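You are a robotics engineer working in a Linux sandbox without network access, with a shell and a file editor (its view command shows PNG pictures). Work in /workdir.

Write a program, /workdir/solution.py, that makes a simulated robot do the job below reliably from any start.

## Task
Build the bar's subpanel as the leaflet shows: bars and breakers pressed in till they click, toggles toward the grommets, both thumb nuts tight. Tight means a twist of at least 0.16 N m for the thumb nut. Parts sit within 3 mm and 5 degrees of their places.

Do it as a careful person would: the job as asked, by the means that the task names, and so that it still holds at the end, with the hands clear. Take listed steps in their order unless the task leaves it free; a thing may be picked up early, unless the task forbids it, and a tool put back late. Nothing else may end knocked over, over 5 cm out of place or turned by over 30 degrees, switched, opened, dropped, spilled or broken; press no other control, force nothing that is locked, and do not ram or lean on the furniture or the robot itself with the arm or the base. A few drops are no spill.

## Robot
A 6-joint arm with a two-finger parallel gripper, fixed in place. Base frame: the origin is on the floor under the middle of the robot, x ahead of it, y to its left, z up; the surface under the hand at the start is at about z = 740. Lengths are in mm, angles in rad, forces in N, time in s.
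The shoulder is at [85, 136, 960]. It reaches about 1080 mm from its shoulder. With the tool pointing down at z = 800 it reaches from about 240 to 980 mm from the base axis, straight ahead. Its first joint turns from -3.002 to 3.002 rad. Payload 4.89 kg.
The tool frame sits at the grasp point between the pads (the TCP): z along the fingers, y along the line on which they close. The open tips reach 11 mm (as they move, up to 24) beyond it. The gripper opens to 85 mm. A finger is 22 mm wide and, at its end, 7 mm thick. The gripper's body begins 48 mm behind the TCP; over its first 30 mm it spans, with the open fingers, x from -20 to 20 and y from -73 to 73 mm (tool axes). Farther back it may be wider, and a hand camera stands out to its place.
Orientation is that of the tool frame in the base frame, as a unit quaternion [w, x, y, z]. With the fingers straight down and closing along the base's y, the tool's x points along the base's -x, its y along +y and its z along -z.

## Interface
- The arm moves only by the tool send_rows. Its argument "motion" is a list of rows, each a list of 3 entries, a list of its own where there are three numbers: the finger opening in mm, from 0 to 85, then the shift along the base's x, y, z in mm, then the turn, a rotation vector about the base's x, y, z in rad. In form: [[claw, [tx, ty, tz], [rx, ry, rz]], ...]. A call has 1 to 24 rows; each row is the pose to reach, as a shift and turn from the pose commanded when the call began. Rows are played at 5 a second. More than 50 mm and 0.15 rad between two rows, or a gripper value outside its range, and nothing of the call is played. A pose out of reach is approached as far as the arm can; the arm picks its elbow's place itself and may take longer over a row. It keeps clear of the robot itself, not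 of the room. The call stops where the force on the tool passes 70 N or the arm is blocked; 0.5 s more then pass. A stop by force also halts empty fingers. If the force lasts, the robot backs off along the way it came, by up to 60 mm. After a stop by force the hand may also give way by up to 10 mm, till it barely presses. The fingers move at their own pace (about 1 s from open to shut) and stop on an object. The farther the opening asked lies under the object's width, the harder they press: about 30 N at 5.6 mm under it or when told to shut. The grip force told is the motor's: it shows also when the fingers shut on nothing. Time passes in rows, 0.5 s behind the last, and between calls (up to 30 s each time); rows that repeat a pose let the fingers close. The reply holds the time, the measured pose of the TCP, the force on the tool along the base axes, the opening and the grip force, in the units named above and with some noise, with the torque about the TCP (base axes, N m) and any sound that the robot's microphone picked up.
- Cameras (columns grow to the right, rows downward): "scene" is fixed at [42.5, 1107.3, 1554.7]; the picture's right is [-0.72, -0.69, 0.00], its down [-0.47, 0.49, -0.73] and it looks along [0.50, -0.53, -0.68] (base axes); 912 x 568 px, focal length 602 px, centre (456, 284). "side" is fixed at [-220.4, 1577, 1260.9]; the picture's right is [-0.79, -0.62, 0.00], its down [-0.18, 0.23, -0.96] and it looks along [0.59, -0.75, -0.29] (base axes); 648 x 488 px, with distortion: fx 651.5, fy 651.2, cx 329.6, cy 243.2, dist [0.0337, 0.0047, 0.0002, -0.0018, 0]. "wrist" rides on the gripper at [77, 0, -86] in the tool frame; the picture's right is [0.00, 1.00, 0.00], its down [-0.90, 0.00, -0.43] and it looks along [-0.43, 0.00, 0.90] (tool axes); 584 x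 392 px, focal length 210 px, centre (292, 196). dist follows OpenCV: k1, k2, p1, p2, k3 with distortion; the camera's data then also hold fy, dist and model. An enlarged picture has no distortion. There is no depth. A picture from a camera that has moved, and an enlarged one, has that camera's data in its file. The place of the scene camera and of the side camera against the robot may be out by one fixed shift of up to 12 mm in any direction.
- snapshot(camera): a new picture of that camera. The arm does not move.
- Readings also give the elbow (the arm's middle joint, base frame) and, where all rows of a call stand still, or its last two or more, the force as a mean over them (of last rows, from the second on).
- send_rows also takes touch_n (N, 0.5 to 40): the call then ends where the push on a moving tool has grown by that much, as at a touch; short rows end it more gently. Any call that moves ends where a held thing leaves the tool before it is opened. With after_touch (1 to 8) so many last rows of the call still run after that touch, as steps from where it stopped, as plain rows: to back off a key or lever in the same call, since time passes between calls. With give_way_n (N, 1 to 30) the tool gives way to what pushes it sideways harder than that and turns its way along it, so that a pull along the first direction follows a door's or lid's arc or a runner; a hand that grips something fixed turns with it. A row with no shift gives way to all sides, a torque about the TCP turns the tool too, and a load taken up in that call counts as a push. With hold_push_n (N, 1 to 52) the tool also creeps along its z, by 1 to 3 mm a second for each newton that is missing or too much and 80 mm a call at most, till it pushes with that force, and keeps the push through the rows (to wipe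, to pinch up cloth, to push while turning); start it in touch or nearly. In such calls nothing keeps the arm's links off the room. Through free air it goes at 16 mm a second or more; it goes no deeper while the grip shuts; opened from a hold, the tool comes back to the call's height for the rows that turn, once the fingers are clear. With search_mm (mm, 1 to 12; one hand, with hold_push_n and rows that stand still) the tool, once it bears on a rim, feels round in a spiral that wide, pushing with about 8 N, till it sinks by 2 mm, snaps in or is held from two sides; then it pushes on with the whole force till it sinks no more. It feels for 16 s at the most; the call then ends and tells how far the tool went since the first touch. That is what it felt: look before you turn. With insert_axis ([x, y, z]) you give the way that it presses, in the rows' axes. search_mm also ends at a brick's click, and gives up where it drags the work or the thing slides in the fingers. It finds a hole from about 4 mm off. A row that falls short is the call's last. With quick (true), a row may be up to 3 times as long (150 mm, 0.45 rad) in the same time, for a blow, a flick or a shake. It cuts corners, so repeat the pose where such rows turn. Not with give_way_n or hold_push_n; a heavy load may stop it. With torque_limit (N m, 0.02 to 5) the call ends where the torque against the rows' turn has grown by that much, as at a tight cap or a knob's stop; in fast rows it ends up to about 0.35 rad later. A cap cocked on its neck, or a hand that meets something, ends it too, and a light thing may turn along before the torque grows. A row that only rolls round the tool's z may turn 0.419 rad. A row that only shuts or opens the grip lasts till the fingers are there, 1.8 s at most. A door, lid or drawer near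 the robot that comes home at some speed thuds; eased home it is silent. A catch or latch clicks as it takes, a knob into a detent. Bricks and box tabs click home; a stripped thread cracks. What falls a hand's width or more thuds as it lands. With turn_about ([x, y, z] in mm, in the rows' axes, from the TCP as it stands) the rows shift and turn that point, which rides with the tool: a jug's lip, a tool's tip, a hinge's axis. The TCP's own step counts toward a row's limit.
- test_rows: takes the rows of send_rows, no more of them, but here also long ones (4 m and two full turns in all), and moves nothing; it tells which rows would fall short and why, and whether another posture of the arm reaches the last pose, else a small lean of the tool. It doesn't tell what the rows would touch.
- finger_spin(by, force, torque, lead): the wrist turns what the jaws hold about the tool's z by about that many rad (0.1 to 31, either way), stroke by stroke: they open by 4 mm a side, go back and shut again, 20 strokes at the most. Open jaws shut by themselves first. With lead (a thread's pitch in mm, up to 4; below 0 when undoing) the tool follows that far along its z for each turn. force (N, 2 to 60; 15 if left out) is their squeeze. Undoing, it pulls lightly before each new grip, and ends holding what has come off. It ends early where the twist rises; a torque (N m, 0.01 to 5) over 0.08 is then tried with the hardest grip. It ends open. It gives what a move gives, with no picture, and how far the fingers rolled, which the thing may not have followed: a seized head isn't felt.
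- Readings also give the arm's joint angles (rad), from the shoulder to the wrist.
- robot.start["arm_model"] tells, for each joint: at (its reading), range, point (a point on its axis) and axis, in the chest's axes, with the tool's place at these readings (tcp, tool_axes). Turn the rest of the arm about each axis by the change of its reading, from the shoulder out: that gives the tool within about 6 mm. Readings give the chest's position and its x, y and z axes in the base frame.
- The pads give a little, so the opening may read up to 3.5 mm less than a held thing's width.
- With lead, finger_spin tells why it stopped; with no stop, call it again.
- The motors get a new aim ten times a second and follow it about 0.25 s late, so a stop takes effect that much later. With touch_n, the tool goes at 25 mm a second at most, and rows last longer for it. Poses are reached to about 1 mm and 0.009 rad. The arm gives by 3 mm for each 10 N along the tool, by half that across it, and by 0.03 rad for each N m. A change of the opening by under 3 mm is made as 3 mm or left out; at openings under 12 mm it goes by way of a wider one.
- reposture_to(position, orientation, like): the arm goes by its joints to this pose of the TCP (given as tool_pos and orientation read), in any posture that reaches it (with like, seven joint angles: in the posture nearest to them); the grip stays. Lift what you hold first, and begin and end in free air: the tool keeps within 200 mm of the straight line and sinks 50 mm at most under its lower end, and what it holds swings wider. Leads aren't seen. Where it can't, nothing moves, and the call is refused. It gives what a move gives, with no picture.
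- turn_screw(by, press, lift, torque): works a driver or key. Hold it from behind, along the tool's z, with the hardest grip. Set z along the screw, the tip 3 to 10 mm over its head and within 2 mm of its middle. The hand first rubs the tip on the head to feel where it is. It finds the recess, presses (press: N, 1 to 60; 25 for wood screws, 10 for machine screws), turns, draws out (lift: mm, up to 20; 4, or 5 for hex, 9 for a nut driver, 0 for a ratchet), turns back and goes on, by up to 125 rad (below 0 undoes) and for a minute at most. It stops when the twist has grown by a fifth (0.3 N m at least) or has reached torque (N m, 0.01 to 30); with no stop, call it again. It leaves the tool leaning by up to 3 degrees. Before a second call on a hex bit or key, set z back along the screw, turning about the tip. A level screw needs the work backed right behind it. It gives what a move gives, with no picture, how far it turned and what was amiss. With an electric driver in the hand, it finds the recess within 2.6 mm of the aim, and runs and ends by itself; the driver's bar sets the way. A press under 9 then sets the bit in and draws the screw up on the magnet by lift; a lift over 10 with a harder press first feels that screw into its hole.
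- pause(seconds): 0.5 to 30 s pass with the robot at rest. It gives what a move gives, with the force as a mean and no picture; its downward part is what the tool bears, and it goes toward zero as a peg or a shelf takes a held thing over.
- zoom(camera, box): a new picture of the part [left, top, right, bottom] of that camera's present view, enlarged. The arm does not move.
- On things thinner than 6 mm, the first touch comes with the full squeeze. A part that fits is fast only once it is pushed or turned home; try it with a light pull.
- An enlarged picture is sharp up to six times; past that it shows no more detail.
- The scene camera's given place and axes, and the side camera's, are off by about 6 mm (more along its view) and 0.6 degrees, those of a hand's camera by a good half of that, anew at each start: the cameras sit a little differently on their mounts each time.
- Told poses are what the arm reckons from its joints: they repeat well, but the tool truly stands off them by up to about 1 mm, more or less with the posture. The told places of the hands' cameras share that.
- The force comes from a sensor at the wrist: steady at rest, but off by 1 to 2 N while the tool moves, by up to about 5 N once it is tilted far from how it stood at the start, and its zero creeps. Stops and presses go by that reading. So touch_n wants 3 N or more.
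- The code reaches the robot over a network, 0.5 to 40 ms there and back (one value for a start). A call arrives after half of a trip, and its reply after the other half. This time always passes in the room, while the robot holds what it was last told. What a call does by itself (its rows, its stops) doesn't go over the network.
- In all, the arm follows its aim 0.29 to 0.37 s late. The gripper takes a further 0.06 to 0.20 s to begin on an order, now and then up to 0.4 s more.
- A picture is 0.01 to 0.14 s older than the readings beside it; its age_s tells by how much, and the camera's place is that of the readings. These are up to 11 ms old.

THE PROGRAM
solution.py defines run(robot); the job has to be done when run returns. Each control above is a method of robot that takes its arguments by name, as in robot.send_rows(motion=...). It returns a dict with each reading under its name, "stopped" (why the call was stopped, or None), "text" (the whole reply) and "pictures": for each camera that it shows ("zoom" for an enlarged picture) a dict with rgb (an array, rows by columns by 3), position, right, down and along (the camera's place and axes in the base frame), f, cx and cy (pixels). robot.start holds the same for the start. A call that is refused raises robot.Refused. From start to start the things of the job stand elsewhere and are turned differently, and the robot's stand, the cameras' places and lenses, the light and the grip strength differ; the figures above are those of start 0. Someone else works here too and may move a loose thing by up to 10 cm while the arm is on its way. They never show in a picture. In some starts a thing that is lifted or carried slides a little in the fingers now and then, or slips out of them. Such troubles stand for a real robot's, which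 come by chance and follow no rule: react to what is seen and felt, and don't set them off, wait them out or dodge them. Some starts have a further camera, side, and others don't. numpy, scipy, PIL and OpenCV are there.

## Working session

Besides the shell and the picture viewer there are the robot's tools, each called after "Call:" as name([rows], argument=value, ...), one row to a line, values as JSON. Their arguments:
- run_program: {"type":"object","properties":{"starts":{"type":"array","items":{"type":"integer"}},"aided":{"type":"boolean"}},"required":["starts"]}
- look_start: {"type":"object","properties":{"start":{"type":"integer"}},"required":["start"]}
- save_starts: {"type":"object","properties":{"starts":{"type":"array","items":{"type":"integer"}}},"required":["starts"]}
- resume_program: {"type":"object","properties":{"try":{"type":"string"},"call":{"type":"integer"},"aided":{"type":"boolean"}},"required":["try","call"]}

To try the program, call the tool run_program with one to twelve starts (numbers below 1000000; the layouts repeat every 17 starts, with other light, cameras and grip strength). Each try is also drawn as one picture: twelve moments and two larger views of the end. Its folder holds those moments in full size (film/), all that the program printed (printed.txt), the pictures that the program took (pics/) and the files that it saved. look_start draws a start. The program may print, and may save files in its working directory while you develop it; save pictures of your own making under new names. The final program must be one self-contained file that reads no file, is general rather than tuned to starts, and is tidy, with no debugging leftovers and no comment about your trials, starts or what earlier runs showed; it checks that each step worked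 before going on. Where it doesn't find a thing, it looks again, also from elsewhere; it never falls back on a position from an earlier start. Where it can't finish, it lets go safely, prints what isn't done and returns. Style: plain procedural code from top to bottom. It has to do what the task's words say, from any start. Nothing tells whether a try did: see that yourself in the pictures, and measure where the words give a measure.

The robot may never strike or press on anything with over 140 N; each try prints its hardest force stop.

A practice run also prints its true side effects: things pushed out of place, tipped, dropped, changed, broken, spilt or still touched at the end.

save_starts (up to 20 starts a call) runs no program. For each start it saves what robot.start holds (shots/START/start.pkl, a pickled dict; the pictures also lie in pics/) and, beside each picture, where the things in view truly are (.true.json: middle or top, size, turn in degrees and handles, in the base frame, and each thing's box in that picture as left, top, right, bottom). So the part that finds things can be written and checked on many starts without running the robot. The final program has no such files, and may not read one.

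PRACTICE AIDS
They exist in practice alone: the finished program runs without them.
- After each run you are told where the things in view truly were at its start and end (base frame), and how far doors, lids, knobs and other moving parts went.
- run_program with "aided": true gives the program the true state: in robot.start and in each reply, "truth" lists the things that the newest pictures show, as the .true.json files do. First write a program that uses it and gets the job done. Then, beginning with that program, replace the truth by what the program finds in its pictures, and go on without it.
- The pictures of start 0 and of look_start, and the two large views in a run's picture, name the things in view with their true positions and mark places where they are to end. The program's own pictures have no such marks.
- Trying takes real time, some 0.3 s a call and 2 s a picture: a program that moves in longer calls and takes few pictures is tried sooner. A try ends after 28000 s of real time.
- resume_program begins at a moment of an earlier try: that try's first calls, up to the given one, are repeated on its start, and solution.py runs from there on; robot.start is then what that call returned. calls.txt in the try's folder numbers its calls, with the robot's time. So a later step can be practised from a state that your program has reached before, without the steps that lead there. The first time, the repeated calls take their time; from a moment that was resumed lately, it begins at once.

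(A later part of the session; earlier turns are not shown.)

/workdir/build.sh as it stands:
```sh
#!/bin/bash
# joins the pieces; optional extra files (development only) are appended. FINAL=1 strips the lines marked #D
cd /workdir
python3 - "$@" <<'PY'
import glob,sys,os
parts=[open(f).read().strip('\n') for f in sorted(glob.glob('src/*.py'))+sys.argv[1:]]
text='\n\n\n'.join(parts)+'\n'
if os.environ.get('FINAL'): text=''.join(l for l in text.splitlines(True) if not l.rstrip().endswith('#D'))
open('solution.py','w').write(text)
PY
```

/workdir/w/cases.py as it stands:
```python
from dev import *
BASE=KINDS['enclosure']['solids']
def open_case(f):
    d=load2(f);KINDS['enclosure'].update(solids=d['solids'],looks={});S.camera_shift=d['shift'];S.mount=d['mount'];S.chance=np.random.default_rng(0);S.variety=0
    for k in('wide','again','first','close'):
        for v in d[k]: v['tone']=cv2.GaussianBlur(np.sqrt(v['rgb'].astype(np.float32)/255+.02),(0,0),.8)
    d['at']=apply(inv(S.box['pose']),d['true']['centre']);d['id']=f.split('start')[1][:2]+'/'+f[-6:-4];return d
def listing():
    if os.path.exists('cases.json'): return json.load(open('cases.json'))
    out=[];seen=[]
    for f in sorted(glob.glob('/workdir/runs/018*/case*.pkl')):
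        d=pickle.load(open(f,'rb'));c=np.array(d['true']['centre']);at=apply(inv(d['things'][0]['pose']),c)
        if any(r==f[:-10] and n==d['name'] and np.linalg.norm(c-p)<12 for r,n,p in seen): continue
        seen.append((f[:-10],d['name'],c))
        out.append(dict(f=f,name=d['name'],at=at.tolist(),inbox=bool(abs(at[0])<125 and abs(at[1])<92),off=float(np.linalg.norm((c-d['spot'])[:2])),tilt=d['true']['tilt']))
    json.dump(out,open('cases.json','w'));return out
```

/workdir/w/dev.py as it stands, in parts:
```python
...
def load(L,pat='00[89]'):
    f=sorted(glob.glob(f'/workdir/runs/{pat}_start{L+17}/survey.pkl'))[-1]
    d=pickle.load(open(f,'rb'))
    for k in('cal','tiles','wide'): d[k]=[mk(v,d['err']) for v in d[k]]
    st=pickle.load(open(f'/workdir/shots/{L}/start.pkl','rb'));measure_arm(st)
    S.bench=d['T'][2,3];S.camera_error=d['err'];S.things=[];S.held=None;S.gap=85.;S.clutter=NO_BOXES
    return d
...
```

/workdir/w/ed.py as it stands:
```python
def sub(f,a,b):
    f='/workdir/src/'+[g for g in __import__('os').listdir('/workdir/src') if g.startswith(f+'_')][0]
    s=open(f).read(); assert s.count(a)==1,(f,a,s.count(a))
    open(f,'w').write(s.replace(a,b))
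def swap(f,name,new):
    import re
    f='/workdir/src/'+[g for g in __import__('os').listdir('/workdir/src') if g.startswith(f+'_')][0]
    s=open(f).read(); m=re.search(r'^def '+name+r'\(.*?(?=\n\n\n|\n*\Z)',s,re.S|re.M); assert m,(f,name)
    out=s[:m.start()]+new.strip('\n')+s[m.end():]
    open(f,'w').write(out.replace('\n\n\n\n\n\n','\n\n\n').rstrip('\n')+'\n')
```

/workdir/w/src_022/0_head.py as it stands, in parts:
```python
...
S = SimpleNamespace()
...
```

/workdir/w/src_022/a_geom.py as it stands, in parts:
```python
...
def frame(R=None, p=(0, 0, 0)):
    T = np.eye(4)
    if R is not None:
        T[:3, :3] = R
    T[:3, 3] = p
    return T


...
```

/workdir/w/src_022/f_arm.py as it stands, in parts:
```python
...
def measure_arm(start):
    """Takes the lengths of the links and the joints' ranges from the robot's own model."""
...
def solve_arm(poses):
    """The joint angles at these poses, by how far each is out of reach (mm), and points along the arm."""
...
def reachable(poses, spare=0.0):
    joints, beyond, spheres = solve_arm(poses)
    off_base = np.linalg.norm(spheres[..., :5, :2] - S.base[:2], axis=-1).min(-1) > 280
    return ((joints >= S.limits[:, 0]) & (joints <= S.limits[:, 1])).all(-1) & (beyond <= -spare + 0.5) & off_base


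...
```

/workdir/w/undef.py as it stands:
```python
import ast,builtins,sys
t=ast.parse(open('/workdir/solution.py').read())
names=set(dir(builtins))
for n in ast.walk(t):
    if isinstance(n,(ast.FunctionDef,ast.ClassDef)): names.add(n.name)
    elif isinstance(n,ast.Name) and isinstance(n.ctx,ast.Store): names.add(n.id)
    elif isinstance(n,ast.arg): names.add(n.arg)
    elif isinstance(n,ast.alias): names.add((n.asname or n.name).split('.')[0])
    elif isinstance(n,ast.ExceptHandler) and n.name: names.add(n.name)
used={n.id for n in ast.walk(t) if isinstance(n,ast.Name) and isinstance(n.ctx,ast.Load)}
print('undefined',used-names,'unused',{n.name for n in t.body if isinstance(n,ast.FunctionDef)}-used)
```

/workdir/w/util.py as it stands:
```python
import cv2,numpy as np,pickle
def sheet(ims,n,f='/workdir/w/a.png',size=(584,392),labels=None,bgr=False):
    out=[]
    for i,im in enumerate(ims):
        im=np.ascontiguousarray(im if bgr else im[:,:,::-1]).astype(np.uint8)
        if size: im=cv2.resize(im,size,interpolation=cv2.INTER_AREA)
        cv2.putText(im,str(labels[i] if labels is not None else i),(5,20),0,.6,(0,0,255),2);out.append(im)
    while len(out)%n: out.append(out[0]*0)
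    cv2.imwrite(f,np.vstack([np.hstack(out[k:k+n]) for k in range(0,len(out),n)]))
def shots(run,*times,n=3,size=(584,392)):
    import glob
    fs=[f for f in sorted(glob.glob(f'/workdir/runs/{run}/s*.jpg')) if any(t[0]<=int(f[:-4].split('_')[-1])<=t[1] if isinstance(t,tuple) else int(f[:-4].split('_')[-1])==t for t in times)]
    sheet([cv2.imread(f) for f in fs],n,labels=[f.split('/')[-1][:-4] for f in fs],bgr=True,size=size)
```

```bash
cd /workdir && ls runs/022_start73 | head -8; grep -n -E "^ *[0-9]+.*\b6(2[1-9]|3[0-9])(\.[0-9]+)?\b" runs/022_start73/calls.txt | head -20 | cut -c1-330; sed -n 1,3p runs/022_start73/calls.txt | cut -c1-200; cat src/g_travel.py
```

```text
calls.txt
film
film.png
log.txt
pics
printed.txt
s001_190.jpg
s002_231.jpg
263:263 621.1 s send_rows
264:264 621.1 s zoom
265:265 623.5 s send_rows
266:266 626.4 s send_rows
267:267 627.6 s send_rows
268:268 629.5 s send_rows
269:269 631.2 s send_rows
270:270 631.2 s zoom
271:271 633.7 s send_rows
272:272 636.7 s send_rows
273:273 638.2 s send_rows
1 1.3 s send_rows
2 5.0 s send_rows
3 5.0 s zoom
# ---------------------------------------------------------------- getting about without touching anything

DOWN = np.diag([-1.0, 1.0, -1.0])
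ARM_RADII = np.repeat([50, 58, 68, 72, 78], [5, 4, 5, 11, 8])  # from the hand to the shoulder, with room to spare


def others(*without):
    return [t for t in S.things if not any(t is other for other in without)]


def obstacles(*without):
    """The boxes of everything known on the bench, but for the given things."""
    return np.vstack([S.boards, S.clutter, thing_boxes(others(*without))])


def blockers_of(*without):
    """The boxes that can hide something from the camera."""
    return np.vstack([S.boards, thing_boxes(others(*without))])


def clearance(poses, gap, world, load=NO_BOXES, limit=15):
    """At each pose, the least distance (up to limit) from the hand, its load and the arm to the world."""
    poses = np.asarray(poses)
    hand = hand_boxes(gap)
    spheres = solve_arm(poses)[2]
    least = least_gaps(poses, np.vstack([hand, load]), world, limit)
    least = np.minimum(least, lowest(placed(hand[2:], poses)).min(1) - S.bench)
    least = np.minimum(least, (spheres[..., 2] - ARM_RADII).min(1) - S.bench)
    tall = world[2 * world[:, 2] - lowest(world) > (spheres[..., 2] - ARM_RADII).min() - limit]
    if len(tall):
        least = np.minimum(least, (room_around(spheres.reshape(-1, 3), tall).reshape(len(poses), -1) - ARM_RADII).min(1))
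    return least


def raised(T, by):
    return pulled_in(shifted(T, by * UP))


def route(A, B, gap, world, load=NO_BOXES, step=45):
    """The lowest way from A to B that stays clear: up, round the base, and down. None if there is none."""
    wanted = np.minimum(10, clearance([A, B], gap, world, load) - 1.5)
    for extra in (0, 25, 55, 90, 130, 180, 240, 320):
        level = max(A[2, 3], B[2, 3]) + extra
        top_a, top_b = raised(A, level - A[2, 3]), raised(B, level - B[2, 3])
        across = pulled_in(swing(top_a, top_b, 15))
        rise, sink = line(A, top_a, rows_needed(A, top_a, 20)), line(top_b, B, rows_needed(top_b, B, 20))
        if not reachable(across).all() or clearance(across, gap, world, load).min() < min(10, wanted.min() + extra / 4):
            continue
        if all(clearance(leg, gap, world, load).min() >= least for leg, least in zip((rise, sink), wanted)):
            return [*line(A, top_a, rows_needed(A, top_a, step)), *pulled_in(swing(top_a, top_b, step)),
                    *line(top_b, B, rows_needed(top_b, B, step))]
    return None


def load_boxes():
    return NO_BOXES if S.held is None else boxes_of(KINDS[S.held["kind"]]["solids"], S.held["in hand"])


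def travel(T, gap=None):
    """Takes the hand, with what it holds, to the pose T."""
    world, load = obstacles(S.held), load_boxes()
    width = max(S.gap, gap or 0) if S.held is None else S.held["width"]
    way = route(S.tool, T, width, world, load, 45 if S.held is None else 32)
    if way is None:
        raise Trouble("no clear way for the hand")
    follow(way, gap)


# ---------------------------------------------------------------- taking pictures


def make_view(picture):
    u, _, vt = np.linalg.svd(np.stack([picture["right"], picture["down"], picture["along"]], 1))
    told = frame(u @ vt, picture["position"] - S.camera_shift)
    tone = cv2.GaussianBlur(np.sqrt(picture["rgb"].astype(np.float32) / 255 + 0.02), (0, 0), 0.8)
    return dict(told=told, pose=nudged(told, S.camera_error), f=picture["f"], rgb=picture["rgb"], tone=tone,
                centre=np.array([picture["cx"], picture["cy"]]) - 0.5, tool=S.tool,
                hand=placed(hand_boxes(S.reply["finger_gap"]), S.tool))


def look(points=None, margin=0):
    """A picture from the hand's camera, enlarged onto the points and margin mm around them."""
    height, width = S.lens["rgb"].shape[:2]
    box = [0, 0, width, height]
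    if points is not None:
        now = dict(S.lens, pose=S.tool @ S.mount)
        points = np.atleast_2d(points)
        depth = np.maximum(apply(inv(now["pose"]), points)[:, 2:], 30)
        pixels, pad = project(now, points), margin * now["f"] / depth
        low, high = (pixels - pad).min(0), (pixels + pad).max(0)
        half = np.array([width, height]) / 2 * np.clip(((high - low) / [width, height]).max(), 1 / 6, 1)
        middle = np.clip((low + high) / 2, half, [width, height] - half)
        box = np.rint([*(middle - half), *(middle + half)]).astype(int).tolist()
    return make_view(S.robot.zoom(camera="wrist", box=box)["pictures"]["zoom"])


def viewpoint(target, distance, facing, slant):
    """The tool pose whose camera looks along the heading facing, slant degrees off the plumb line, at the target."""
    R = rot("z", facing) @ rot("y", 13 - slant) @ DOWN
    sight = rot("z", facing) @ rot("y", -slant) @ -UP
    return frame(R, target - distance * sight - R @ S.mount[:3, 3])


def arrives(way):
    """Follows a way, and tells whether the arm got to its end; near its own stand it may decline."""
    try:
        follow(way)
    except Trouble as trouble:  #D
        say("NOT ARRIVED", trouble, way[-1][:3, 3], S.tool[:3, 3], solve_arm(way[-1])[0], S.reply["joint angles"], S.reply["text"][-200:].replace("\n", "|")); return False  #D
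    except Trouble:
        return False
    return True


def go_look(target, distance, facings, slants=(13, 26, 40, 52)):
    """Takes the camera to the first of these views of the target that is within reach and clear."""
    poses = np.array([viewpoint(target, distance, facing, slant) for slant in slants for facing in facings])
    poses = poses[reachable(poses, 5)]
    world = obstacles()
    for T in poses:
        way = clearance([T], S.gap, world)[0] > 12 and route(S.tool, T, S.gap, world)
        if way and arrives(way):
            return True
    return False


def outward(point):
    return heading(point - S.base)
```

```bash
cd /workdir && cat > solution.py <<'E'
def run(robot):
    s = robot.start
    print(s["text"][:1500])
    print(s["joint angles"], s["orientation"])
    print(robot.test_rows(motion=[[0, [0, 0, -5], [0, 0, 0]], [0, [0, 0, -20], [0, 0, 0]]])["text"])
E
```

```text
(no output)
```

Call:
resume_program(try="022_start73", call=267)

```text
start 73: the program ran to its end; ended at 628 s after 1 calls; force stops 0; side effects: sp neutral is still touched; picture: runs/023_start73/film.png
truly, at the start (base frame, mm): cable grommet middle [824.0, -303.0, 755.0], turned 27.0 degrees; cable grommet middle [629.0, -351.0, 755.0], turned 98.0 degrees; subpanel cover middle [974.0, -453.0, 762.0], turned 104.0 degrees; main breaker middle [461.0, -430.0, 765.0], turned 25.0 degrees; red breaker middle [359.0, -343.0, 752.0], turned -107.0 degrees; blue breaker middle [567.0, -586.0, 752.0], turned -153.0 degrees; yellow breaker middle [421.0, -671.0, 752.0], turned 143.0 degrees; blue breaker middle [719.0, -331.0, 774.0], turned 14.0 degrees; red breaker middle [437.0, -539.0, 774.0], turned -163.0 degrees; neutral bar middle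 [557.0, -411.0, 746.0], turned 76.0 degrees; ground bar middle [664.0, -397.0, 746.0], turned 172.0 degrees; thumb nut middle [785.0, -406.0, 751.0], turned -119.0 degrees; thumb nut middle [612.0, -305.0, 751.0], turned 177.0 degrees
truly, at the end (base frame, mm): cable grommet middle [824.0, -303.0, 755.0], turned 27.0 degrees; cable grommet middle [629.0, -351.0, 755.0], turned 98.0 degrees; subpanel cover middle [974.0, -453.0, 762.0], turned 104.0 degrees; main breaker middle [461.0, -430.0, 765.0], turned 25.0 degrees; red breaker middle [359.0, -343.0, 752.0], turned -107.0 degrees; blue breaker middle [567.0, -586.0, 752.0], turned -153.0 degrees; yellow breaker middle [421.0, -671.0, 752.0], turned 143.0 degrees; blue breaker middle [719.0, -331.0, 774.0], turned 14.0 degrees; red breaker middle [437.0, -539.0, 774.0], turned -163.0 degrees; neutral bar middle [521.0, -335.0, 773.0], turned -120.0 degrees; ground bar middle [664.0, -397.0, 746.0], turned 172.0 degrees; thumb nut middle [785.0, -406.0, 751.0], turned -119.0 degrees; thumb nut middle [612.0, -305.0, 751.0], turned 177.0 degrees; black plug middle [267.0, -370.0, 746.0], turned -180.0 degrees; yellow plug middle [187.0, -405.0, 746.0], turned -180.0 degrees; green plug middle [277.0, -602.0, 746.0], turned 180.0 degrees
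t: 627.6
tool_pos: [506.1, -326.8, 787.7]
orientation: [0.116, 0.862, -0.232, 0.436]
ft_force: [0.1, -1.4, 1.4]
moment: [0.23, 0.1, 0.1]
finger_gap: 54.0
finger_force: 41.1
joint angles: [-1.072, 0.836, 0.0, 2.424, 4.119, 1.14, 2.796]
elbow: [216.9, -273.0, 1245.0]
out of reach, approached as far as the arm can: row 3 (row 3: the arm would meet the robot's body; short by 3.0 mm and 0.0 rad)
joints allow a turn about the tool's z of: [0.175, -5.76]
chest position: [0.1, -0.1, 960.1]
chest axes: [[1.0, 0.0, 0.0], [0.0, 1.0, 0.0], [0.0, 0.0, 1.0]]
[-1.072, 0.836, 0.0, 2.424, 4.119, 1.14, 2.796] [0.116, 0.862, -0.232, 0.436]
would fall short: row 1, 2 (row 1: the arm would meet the robot's body; short by 5.0 mm and 0.0 rad; no clear posture reaches the last pose from here; it does with the tool turned by [-0.14, 0.087, -0.209] rad about the base axes)
```

```bash
cd /workdir && grep -h -E "DECLINED|LEANT" runs/*/log.txt | cut -c1-260; grep -c "down False" runs/*/log.txt | grep -v ":0"; grep -h "down False" runs/*/log.txt | head -20; python3 - <<'E'
import pickle,numpy as np
for s in (1000,1001,1005,1022):
    d=pickle.load(open(f'/workdir/shots/{s}/start.pkl','rb'))
    m=d['arm_model'];print(s,s%17,np.round(m['point'][:2]).tolist(),d['chest position'])
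print(m['range'])
E
```

```text
112s DECLINED (35.8 -446.1 1055.3) (-1.94 -0.13 0 1.92 1.78 1.56 -0.31) (out of reach, approached as far as the arm can: row 3 (row 3: the arm would meet the robot's body; short by 34.0 mm and 0.07 rad))
116s DECLINED (80.9 -443.2 1054.6) (-1.86 -0.22 0 2.04 1.95 1.51 -0.38) (out of reach, approached as far as the arm can: row 6 (row 6: the arm would meet the robot's body; short by 30.0 mm and 0.052 rad))
120s DECLINED (47.5 -443 1132.3) (-1.92 -0.17 0 1.76 1.59 1.55 -0.32) (out of reach, approached as far as the arm can: row 7 (row 7: the arm would meet the robot's body; short by 10.0 mm and 0.017 rad))
121s DECLINED (47.7 -443.2 1132.1) (-1.92 -0.17 0 1.76 1.59 1.55 -0.32) (out of reach, approached as far as the arm can: row 1 (row 1: the arm would meet the robot's body; short by 10.0 mm and 0.017 rad))
122s DECLINED (47.9 -443 1140.7) (-1.92 -0.17 0 1.73 1.57 1.55 -0.32) (out of reach, approached as far as the arm can: row 1 (row 1: the arm would meet the robot's body; short by 30.0 mm and 0.0 rad))
runs/012_start24/log.txt:1
runs/013_start22/log.txt:1
runs/015_start34/log.txt:2
runs/015_start48/log.txt:2
runs/015_start49/log.txt:1
runs/016_start53/log.txt:2
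runs/016_start59/log.txt:1
runs/016_start60/log.txt:2
runs/018_start68/log.txt:1
runs/018_start75/log.txt:2
runs/018_start78/log.txt:1
runs/018_start80/log.txt:2
runs/018_start84/log.txt:1
runs/022_start102/log.txt:2
runs/022_start105/log.txt:1
runs/022_start114/log.txt:1
runs/022_start117/log.txt:1
runs/022_start73/log.txt:3
288s down False -2.61 (-0.1 0 0.1) 54
334s down False -2.4 (-2.8 3.1 -2.2) 54
453s down False -1.53 (-1 -0.3 2.9) 31.9
767s down False -2.36 (1.1 -0.6 -0.5) 53.9
367s down False -2.02 (1.5 1 2.9) 54
681s down False -2.48 (-0.6 -2.2 -0.1) 44
373s down False -2.97 (-0.7 2.6 -3.9) 53.9
267s down False -0.61 (0.8 -1.4 0.9) 54
401s down False -1.76 (-0.4 -0.4 1.1) 54
156s down False -2.83 (0.3 0.2 0.2) 54
161s down False -2.03 (1.5 -1.9 1.8) 54
292s down False -2.63 (1.9 -0.9 1.5) 54
482s down False -2.1 (3.5 -0.7 -1.4) 54.1
204s down False -2.03 (2.3 -4.4 3.5) 54
568s down False -1.44 (1.1 -0.5 2.6) 54
4787s down False -2.79 (1 0.7 -1.6) 16
453s down False -2.48 (-0.5 0.9 1.2) 54.1
1126s down False -2.82 (1.3 -3.3 1.1) 54.1
1210s down False 71.83 (0.8 0.1 -3.1) 71.9
229s down False -2.64 (-1.8 0 1.2) 54
1000 14 [[60.0, 0.0, 0.0], [-47.0, 88.0, 0.0]] [0.1, 0.1, 959.9]
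1001 15 [[60.0, 0.0, 0.0], [184.0, 60.0, 0.0]] [0.2, -0.2, 959.9]
1005 2 [[60.0, 0.0, 0.0], [120.0, 124.0, 0.0]] [0.1, -0.0, 960.2]
1022 2 [[60.0, 0.0, 0.0], [147.0, 107.0, 0.0]] [0.0, -0.0, 959.9]
[[-2.96706, 2.96706], [-1.65806, 1.95477], [0.0, 0.0], [0.03491, 2.86234], [-1.15192, 4.76475], [-2.96706, 2.96706], [-3.05433, 3.05433]]
```

```bash
cd /workdir && grep -l "down False 71" runs/*/log.txt; grep -h "down False" runs/*/log.txt | awk '$4>3' ; grep -h -B3 -A3 "down False 71" runs/*/log.txt | cut -c1-200; cd w; cat dev.py; cat t8.py; cat > /tmp/t.py <<'E'
import sys; sys.path.insert(0,'/workdir/w')
from dev import *
import pickle
for s,q,p in ((1005,[0.116, 0.862, -0.232, 0.436],[506.1,-326.8,787.7]),):
    d=pickle.load(open(f'/workdir/shots/{s}/start.pkl','rb'))
    measure_arm(d)
    T=frame(Rotation.from_quat([*q[1:],q[0]]).as_matrix(),p)
    j,b,sp=solve_arm(T);print(j,S.base)
    print(np.round(np.c_[sp,np.linalg.norm(sp[:,:2]-S.base[:2],axis=1),np.linalg.norm(sp[:,:2],axis=1)])[:20])
E
OMP_NUM_THREADS=1 python3 /tmp/t.py
```

```text
runs/018_start84/log.txt
1210s down False 71.83 (0.8 0.1 -3.1) 71.9
628s down False 24.65 (0.1 -1.4 1.4) 54
638s down False 20.99 (0.3 -1.2 1) 54
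1184s take red breaker 71.7 0.89 (0 -0.2 -0.6 0.1 0.1 0.1) lean 30.09 
1192s shut 71.9 30.4 (0.76 -0.37 -0.49)
1207s held 0.89 (0.1 0.1 -0.3 0.1 -0.1 -0)
1210s down False 71.83 (0.8 0.1 -3.1) 71.9
1210s TROUBLE the red breaker met something before it reached the bench (354.6 -630.3 837.6) (270.42 14.07 96.69) gap 71.9 None
1210s TROUBLE the arm did not get where it was sent (354.5 -630.3 837.6) (270.52 14.07 96.69) gap 71.9 None
1211s TROUBLE the arm did not get where it was sent (354.6 -630.3 837.6) (270.42 14.07 96.69) gap 71.9 None
import sys,glob,json,time,pickle,re,os
sys.path.insert(0,'/workdir/w')
from util import *
for f in sorted(glob.glob('/workdir/src/*.py')): exec(compile(open(f).read(),f,'exec'))
np.set_printoptions(precision=2,suppress=True,linewidth=160)
S.clicked=False;S.camera_shift=np.zeros(3)
def mkview(c):
    tone=cv2.GaussianBlur(np.sqrt(c['rgb'].astype(np.float32)/255+.02),(0,0),.8)
    R=np.stack([c['right'],c['down'],c['along']],1);u,s,vt=np.linalg.svd(R)
    T=frame(u@vt,c['position'])
    return dict(pose=T,told=T,f=c['f'],centre=np.array([c['cx'],c['cy']])-.5,tone=tone,rgb=c['rgb'],hand=NO_BOXES)
def draw(v,name,T,col=(0,255,0),im=None,step=None):
    im=v['rgb'].copy() if im is None else im
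    sc=v['f']/np.linalg.norm(v['pose'][:3,3]-T[:3,3])
    P=seen_edges(KINDS[name]['solids'],apply(inv(T),v['pose'][:3,3]),T[2,:3],step or 4/sc)[0]
    for u in project(v,apply(T,P)):
        if abs(u).max()<5000: cv2.circle(im,tuple(np.round(u*16).astype(int).tolist()),6,col,-1,cv2.LINE_AA,4)
    return im
def truth(i):
    T={}
    for f in glob.glob(f'/workdir/shots/{i%17}/pics/*.true.json'):
        for t in json.load(open(f))['things']: T[(t['name'],tuple(t['centre']))]=t
    return list(T.values())
def mk(v,err): return dict(v,pose=nudged(v['told'],err),tone=cv2.GaussianBlur(np.sqrt(v['rgb'].astype(np.float32)/255+.02),(0,0),.8))
def load(L,pat='00[89]'):
    f=sorted(glob.glob(f'/workdir/runs/{pat}_start{L+17}/survey.pkl'))[-1]
    d=pickle.load(open(f,'rb'))
    for k in('cal','tiles','wide'): d[k]=[mk(v,d['err']) for v in d[k]]
    st=pickle.load(open(f'/workdir/shots/{L}/start.pkl','rb'));measure_arm(st)
    S.bench=d['T'][2,3];S.camera_error=d['err'];S.things=[];S.held=None;S.gap=85.;S.clutter=NO_BOXES
    return d
def load2(f):
    d=pickle.load(open(f,'rb'));L=int(re.findall(r'start(\d+)',f)[-1])%17
    st=pickle.load(open(f'/workdir/shots/{L}/start.pkl','rb'));measure_arm(st)
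    if 'groups' in d: d['groups']=[[mk(v,d['err']) for v in g] for g in d['groups']]
    S.things=d['things'];S.box=S.things[0];S.bench=S.box['pose'][2,3];S.boards=d['boards'];S.clutter=d['clutter'];S.free_bench=d['hull'];S.camera_error=d['err'];S.held=None;S.gap=85.
    S.lens=mkview(st['pictures']['wrist']);note(st);S.mount=inv(S.tool)@S.lens['pose']
    return d
CORN=np.array([[a,b,c] for a in(-1,1) for b in(-1,1) for c in(-1,1)])
def topmap(extra=(),x=(-480,800),y=(-280,340),sc=.75):
    B=inv(S.box['pose']);im=np.full((int((y[1]-y[0])*sc),int((x[1]-x[0])*sc),3),255,np.uint8)
    def px(p): q=apply(B,p);return np.stack([(q[...,0]-x[0])*sc,(y[1]-q[...,1])*sc],-1).astype(np.int32)
    def put(boxes,line=None):
        for b in boxes[np.argsort(2*boxes[:,2]-lowest(boxes))]:
            c=b[:3]+(CORN*b[3:6])@b[6:].reshape(3,3).T;h=c[:,2].max()-S.bench
            col=cv2.applyColorMap(np.uint8([[np.sqrt(np.clip(h/290,0,1))*255]]),cv2.COLORMAP_TURBO)[0,0,::-1].tolist()
            H=cv2.convexHull(px(c))
            if line: cv2.polylines(im,[H],True,line)
            else: cv2.fillConvexPoly(im,H,col)
    put(S.boards,(255,0,0));put(thing_boxes(S.things),(90,90,90));put(S.clutter)
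    for e in extra: put(e,(255,0,255))
    cv2.polylines(im,[px(np.column_stack([S.free_bench[:,0],np.full(len(S.free_bench),740)]))],True,(0,160,0))
    cv2.circle(im,tuple(px(S.base).tolist()),8,(0,0,0),-1)
    return im
def pic(f,gap=85):
    c=json.load(open(f[:-4]+'.json'));c['rgb']=cv2.imread(f)[...,::-1].copy()
    v=mkview(c);v['tool']=v['told']@inv(S.mount);v['hand']=placed(hand_boxes(gap),v['tool']);v['pose']=nudged(v['told'],S.camera_error);return v
def fresh(L):
    st=pickle.load(open(f'/workdir/shots/{L%17}/start.pkl','rb'));measure_arm(st);note(st)
    S.camera_error=np.zeros(6);S.lens=mkview(st['pictures']['wrist']);S.mount=inv(S.tool)@S.lens['pose'];S.bench=740.;S.things=[];S.held=None;S.gap=85.;S.clutter=NO_BOXES;S.boards=NO_BOXES
    S.chance=np.random.default_rng(0);S.variety=0
def say(*w): print(*[np.round(x,2) if isinstance(x,(float,np.ndarray,np.floating)) else x for x in w])
def shot(*a): pass
import resource,atexit
def rss(): return resource.getrusage(resource.RUSAGE_SELF).ru_maxrss//1024
atexit.register(lambda:print('peak MB',rss(),'cpu',round(time.process_time())))
def raw_of(run,t,k=0,gap=85):
    "the raw picture behind the k-th overlay at time t"
    o=sorted(glob.glob(f'/workdir/runs/{run}/s*_{t}.jpg'))[k];o=cv2.resize(cv2.imread(o),(73,49),interpolation=cv2.INTER_AREA).astype(int)
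    if S.__dict__.get('thumbs',(None,))[0]!=run:
        fs=sorted(glob.glob(f'/workdir/runs/{run}/pics/*zoom.png'));S.thumbs=(run,fs,np.array([cv2.resize(cv2.imread(f),(73,49),interpolation=cv2.INTER_AREA) for f in fs]))
    f=S.thumbs[1][np.abs(S.thumbs[2]-o).mean((1,2,3)).argmin()]
    c=json.load(open(f[:-4]+'.json'));c['rgb']=cv2.imread(f)[...,::-1].copy();c['position']=np.array(c['position'])-S.camera_shift
    v=mkview(c);v['tool']=v['told']@inv(S.mount);v['hand']=placed(hand_boxes(gap),v['tool']);v['pose']=nudged(v['told'],S.camera_error);v['file']=f;return v
def open_run(run):
    d=load2(f'/workdir/runs/{run}/state.pkl');st=pickle.load(open(f'/workdir/shots/{int(run.split("start")[1])%17}/start.pkl','rb'))
    S.camera_shift=d.get('shift',np.zeros(3));S.mount=d.get('mount',frame(S.mount[:3,:3],CAMERA));S.chance=np.random.default_rng(0);S.variety=0
    return [l.split() for l in open(f'/workdir/runs/{run}/log.txt')]
from dev import *
S.chance=np.random.default_rng(0);S.variety=0
for f in sys.argv[1:]:
    d=load2(f);print(f)
    if len(S.clutter)>1:
        c=S.clutter[:-1];q=apply(inv(S.box['pose']),c[:,:3]);S.clutter=np.vstack([c[(q[:,0]>380)&(abs(q[:,1]+20)<50)],S.clutter[-1:]])
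    for t in S.things:
        if t['kind']=='thumb nut':
            T=t['pose'];l=unit(np.cross(UP,T[:3,2]));t['pose']=frame(np.column_stack([l,np.cross(T[:3,2],l),T[:3,2]]),T[:3,3])
    for name,place in STEPS:
        out=[];t0=time.time()
        for k in range(6):
            cand=[t for t in S.things if t['kind']==name and not t['placed']][:1 if name=='bar' else 2]
            try: m=plan(cand,place)
            except Trouble as e: out.append(str(e));cand[0].update(placed=True,pose=S.box['pose']@frame(None,place));break
            t=m['thing'];A=t["pose"]@m["skew"]@m["grasp"];P=S.box['pose']@m['place'] if 'place' in m else m['down'];B=P@m['grasp']
            lean=lambda T:np.degrees(np.arccos(-T[2,2]))*np.sign(T[2,0]+1e-3)
            w=obstacles(t)
            out.append(f"[{chr(33)*int(m['gap']<open_gap(m['width']))}{t['kind'][:3]} w{m['width']:.0f} {lean(A):.0f}>{lean(B):.0f} r{room_for(A[None],np.array([m['gap']]),w)[0]:.0f},{room_for(B[None],np.array([m['width']+6]),w)[0]:.0f}"+(f" @{apply(inv(S.box['pose']),P[:3,3])[:2].round()}]" if 'down' in m else ']'))
            t['pose']=P
            if 'place' in m: t['placed']=True;break
        print('  ',' '.join(out),f'{time.time()-t0:.0f}s',flush=True)
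[-1.07  0.84  2.43  4.12  1.14  2.8 ] [ 60.1   0.  960.2]
[[ 408. -271.  871.  441.  490.]
 [ 386. -258.  890.  416.  464.]
 [ 364. -245.  908.  390.  439.]
 [ 342. -232.  927.  365.  413.]
 [ 320. -219.  946.  340.  388.]
 [ 337. -229.  931.  360.  408.]
 [ 325. -206.  901.  336.  385.]
 [ 312. -183.  871.  312.  362.]
 [ 300. -161.  840.  288.  340.]
 [ 306. -172.  856.  300.  351.]
 [ 272. -190.  856.  285.  332.]
 [ 238. -209.  856.  274.  317.]
 [ 204. -227.  856.  269.  306.]
 [ 171. -246.  856.  269.  299.]
 [ 188. -236.  856.  269.  302.]
 [ 190. -240.  895.  273.  306.]
 [ 193. -244.  933.  278.  311.]
 [ 195. -248.  972.  283.  316.]
 [ 197. -253. 1011.  287.  320.]
 [ 199. -257. 1050.  292.  325.]]
peak MB 84 cpu 0
```

```bash
cd /workdir/w && python3 - <<'E'
from ed import *
sub('f','''    off_base = np.linalg.norm(spheres[..., :5, :2] - S.base[:2], axis=-1).min(-1) > 280
''','''    out = np.linalg.norm(spheres[..., :15, :2] - S.base[:2], axis=-1)
    off_base = (out[..., :5] > 280).all(-1) & ((out > 295) | (spheres[..., :15, 2] > S.base[2])).all(-1)
''')
E
python3 - <<'E' > /tmp/states.txt
import glob,re
seen={}
for f in sorted(glob.glob('/workdir/runs/*/state.pkl')):
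    seen[int(re.findall(r'start(\d+)',f)[-1])%17]=f
print(' '.join(seen[k] for k in sorted(seen)))
E
cat /tmp/states.txt; set -- $(cat /tmp/states.txt); (OMP_NUM_THREADS=1 timeout 560 python3 t8.py ${@:1:8} > /tmp/p1.txt 2>&1 &  OMP_NUM_THREADS=1 timeout 560 python3 t8.py ${@:9} > /tmp/p2.txt 2>&1; wait); grep -c "\[" /tmp/p1.txt /tmp/p2.txt; grep -h -i -E "no room|cannot|Error|peak" /tmp/p1.txt /tmp/p2.txt; grep -h -o "\[" /tmp/p1.txt /tmp/p2.txt | wc -l;  grep -h -o "\[!" /tmp/p1.txt /tmp/p2.txt | wc -l
```

```text
/workdir/runs/022_start102/state.pkl /workdir/runs/016_start52/state.pkl /workdir/runs/016_start53/state.pkl /workdir/runs/022_start105/state.pkl /workdir/runs/016_start55/state.pkl /workdir/runs/022_start73/state.pkl /workdir/runs/016_start57/state.pkl /workdir/runs/021_start92/state.pkl /workdir/runs/016_start59/state.pkl /workdir/runs/016_start60/state.pkl /workdir/runs/022_start112/state.pkl /workdir/runs/016_start62/state.pkl /workdir/runs/022_start114/state.pkl /workdir/runs/022_start115/state.pkl /workdir/runs/022_start116/state.pkl /workdir/runs/022_start117/state.pkl /workdir/runs/018_start84/state.pkl
/tmp/p1.txt:104
/tmp/p2.txt:117
peak MB 120 cpu 151
peak MB 122 cpu 177
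665
9
```

```bash
cd /workdir && ./build.sh w/dbg.py && python3 w/undef.py; cd w && OMP_NUM_THREADS=1 timeout 500 python3 mock.py 80/05 2>&1 | tail -8
```

```text
undefined set() unused set()
True
shut 43.4 25 (0 0 0)
down False -3 (0 0 0) 43.4
ok
shut 43.4 25 (0 0 0)
down False -3 (0 0 0) 43.4
done
peak MB 209 cpu 115
```

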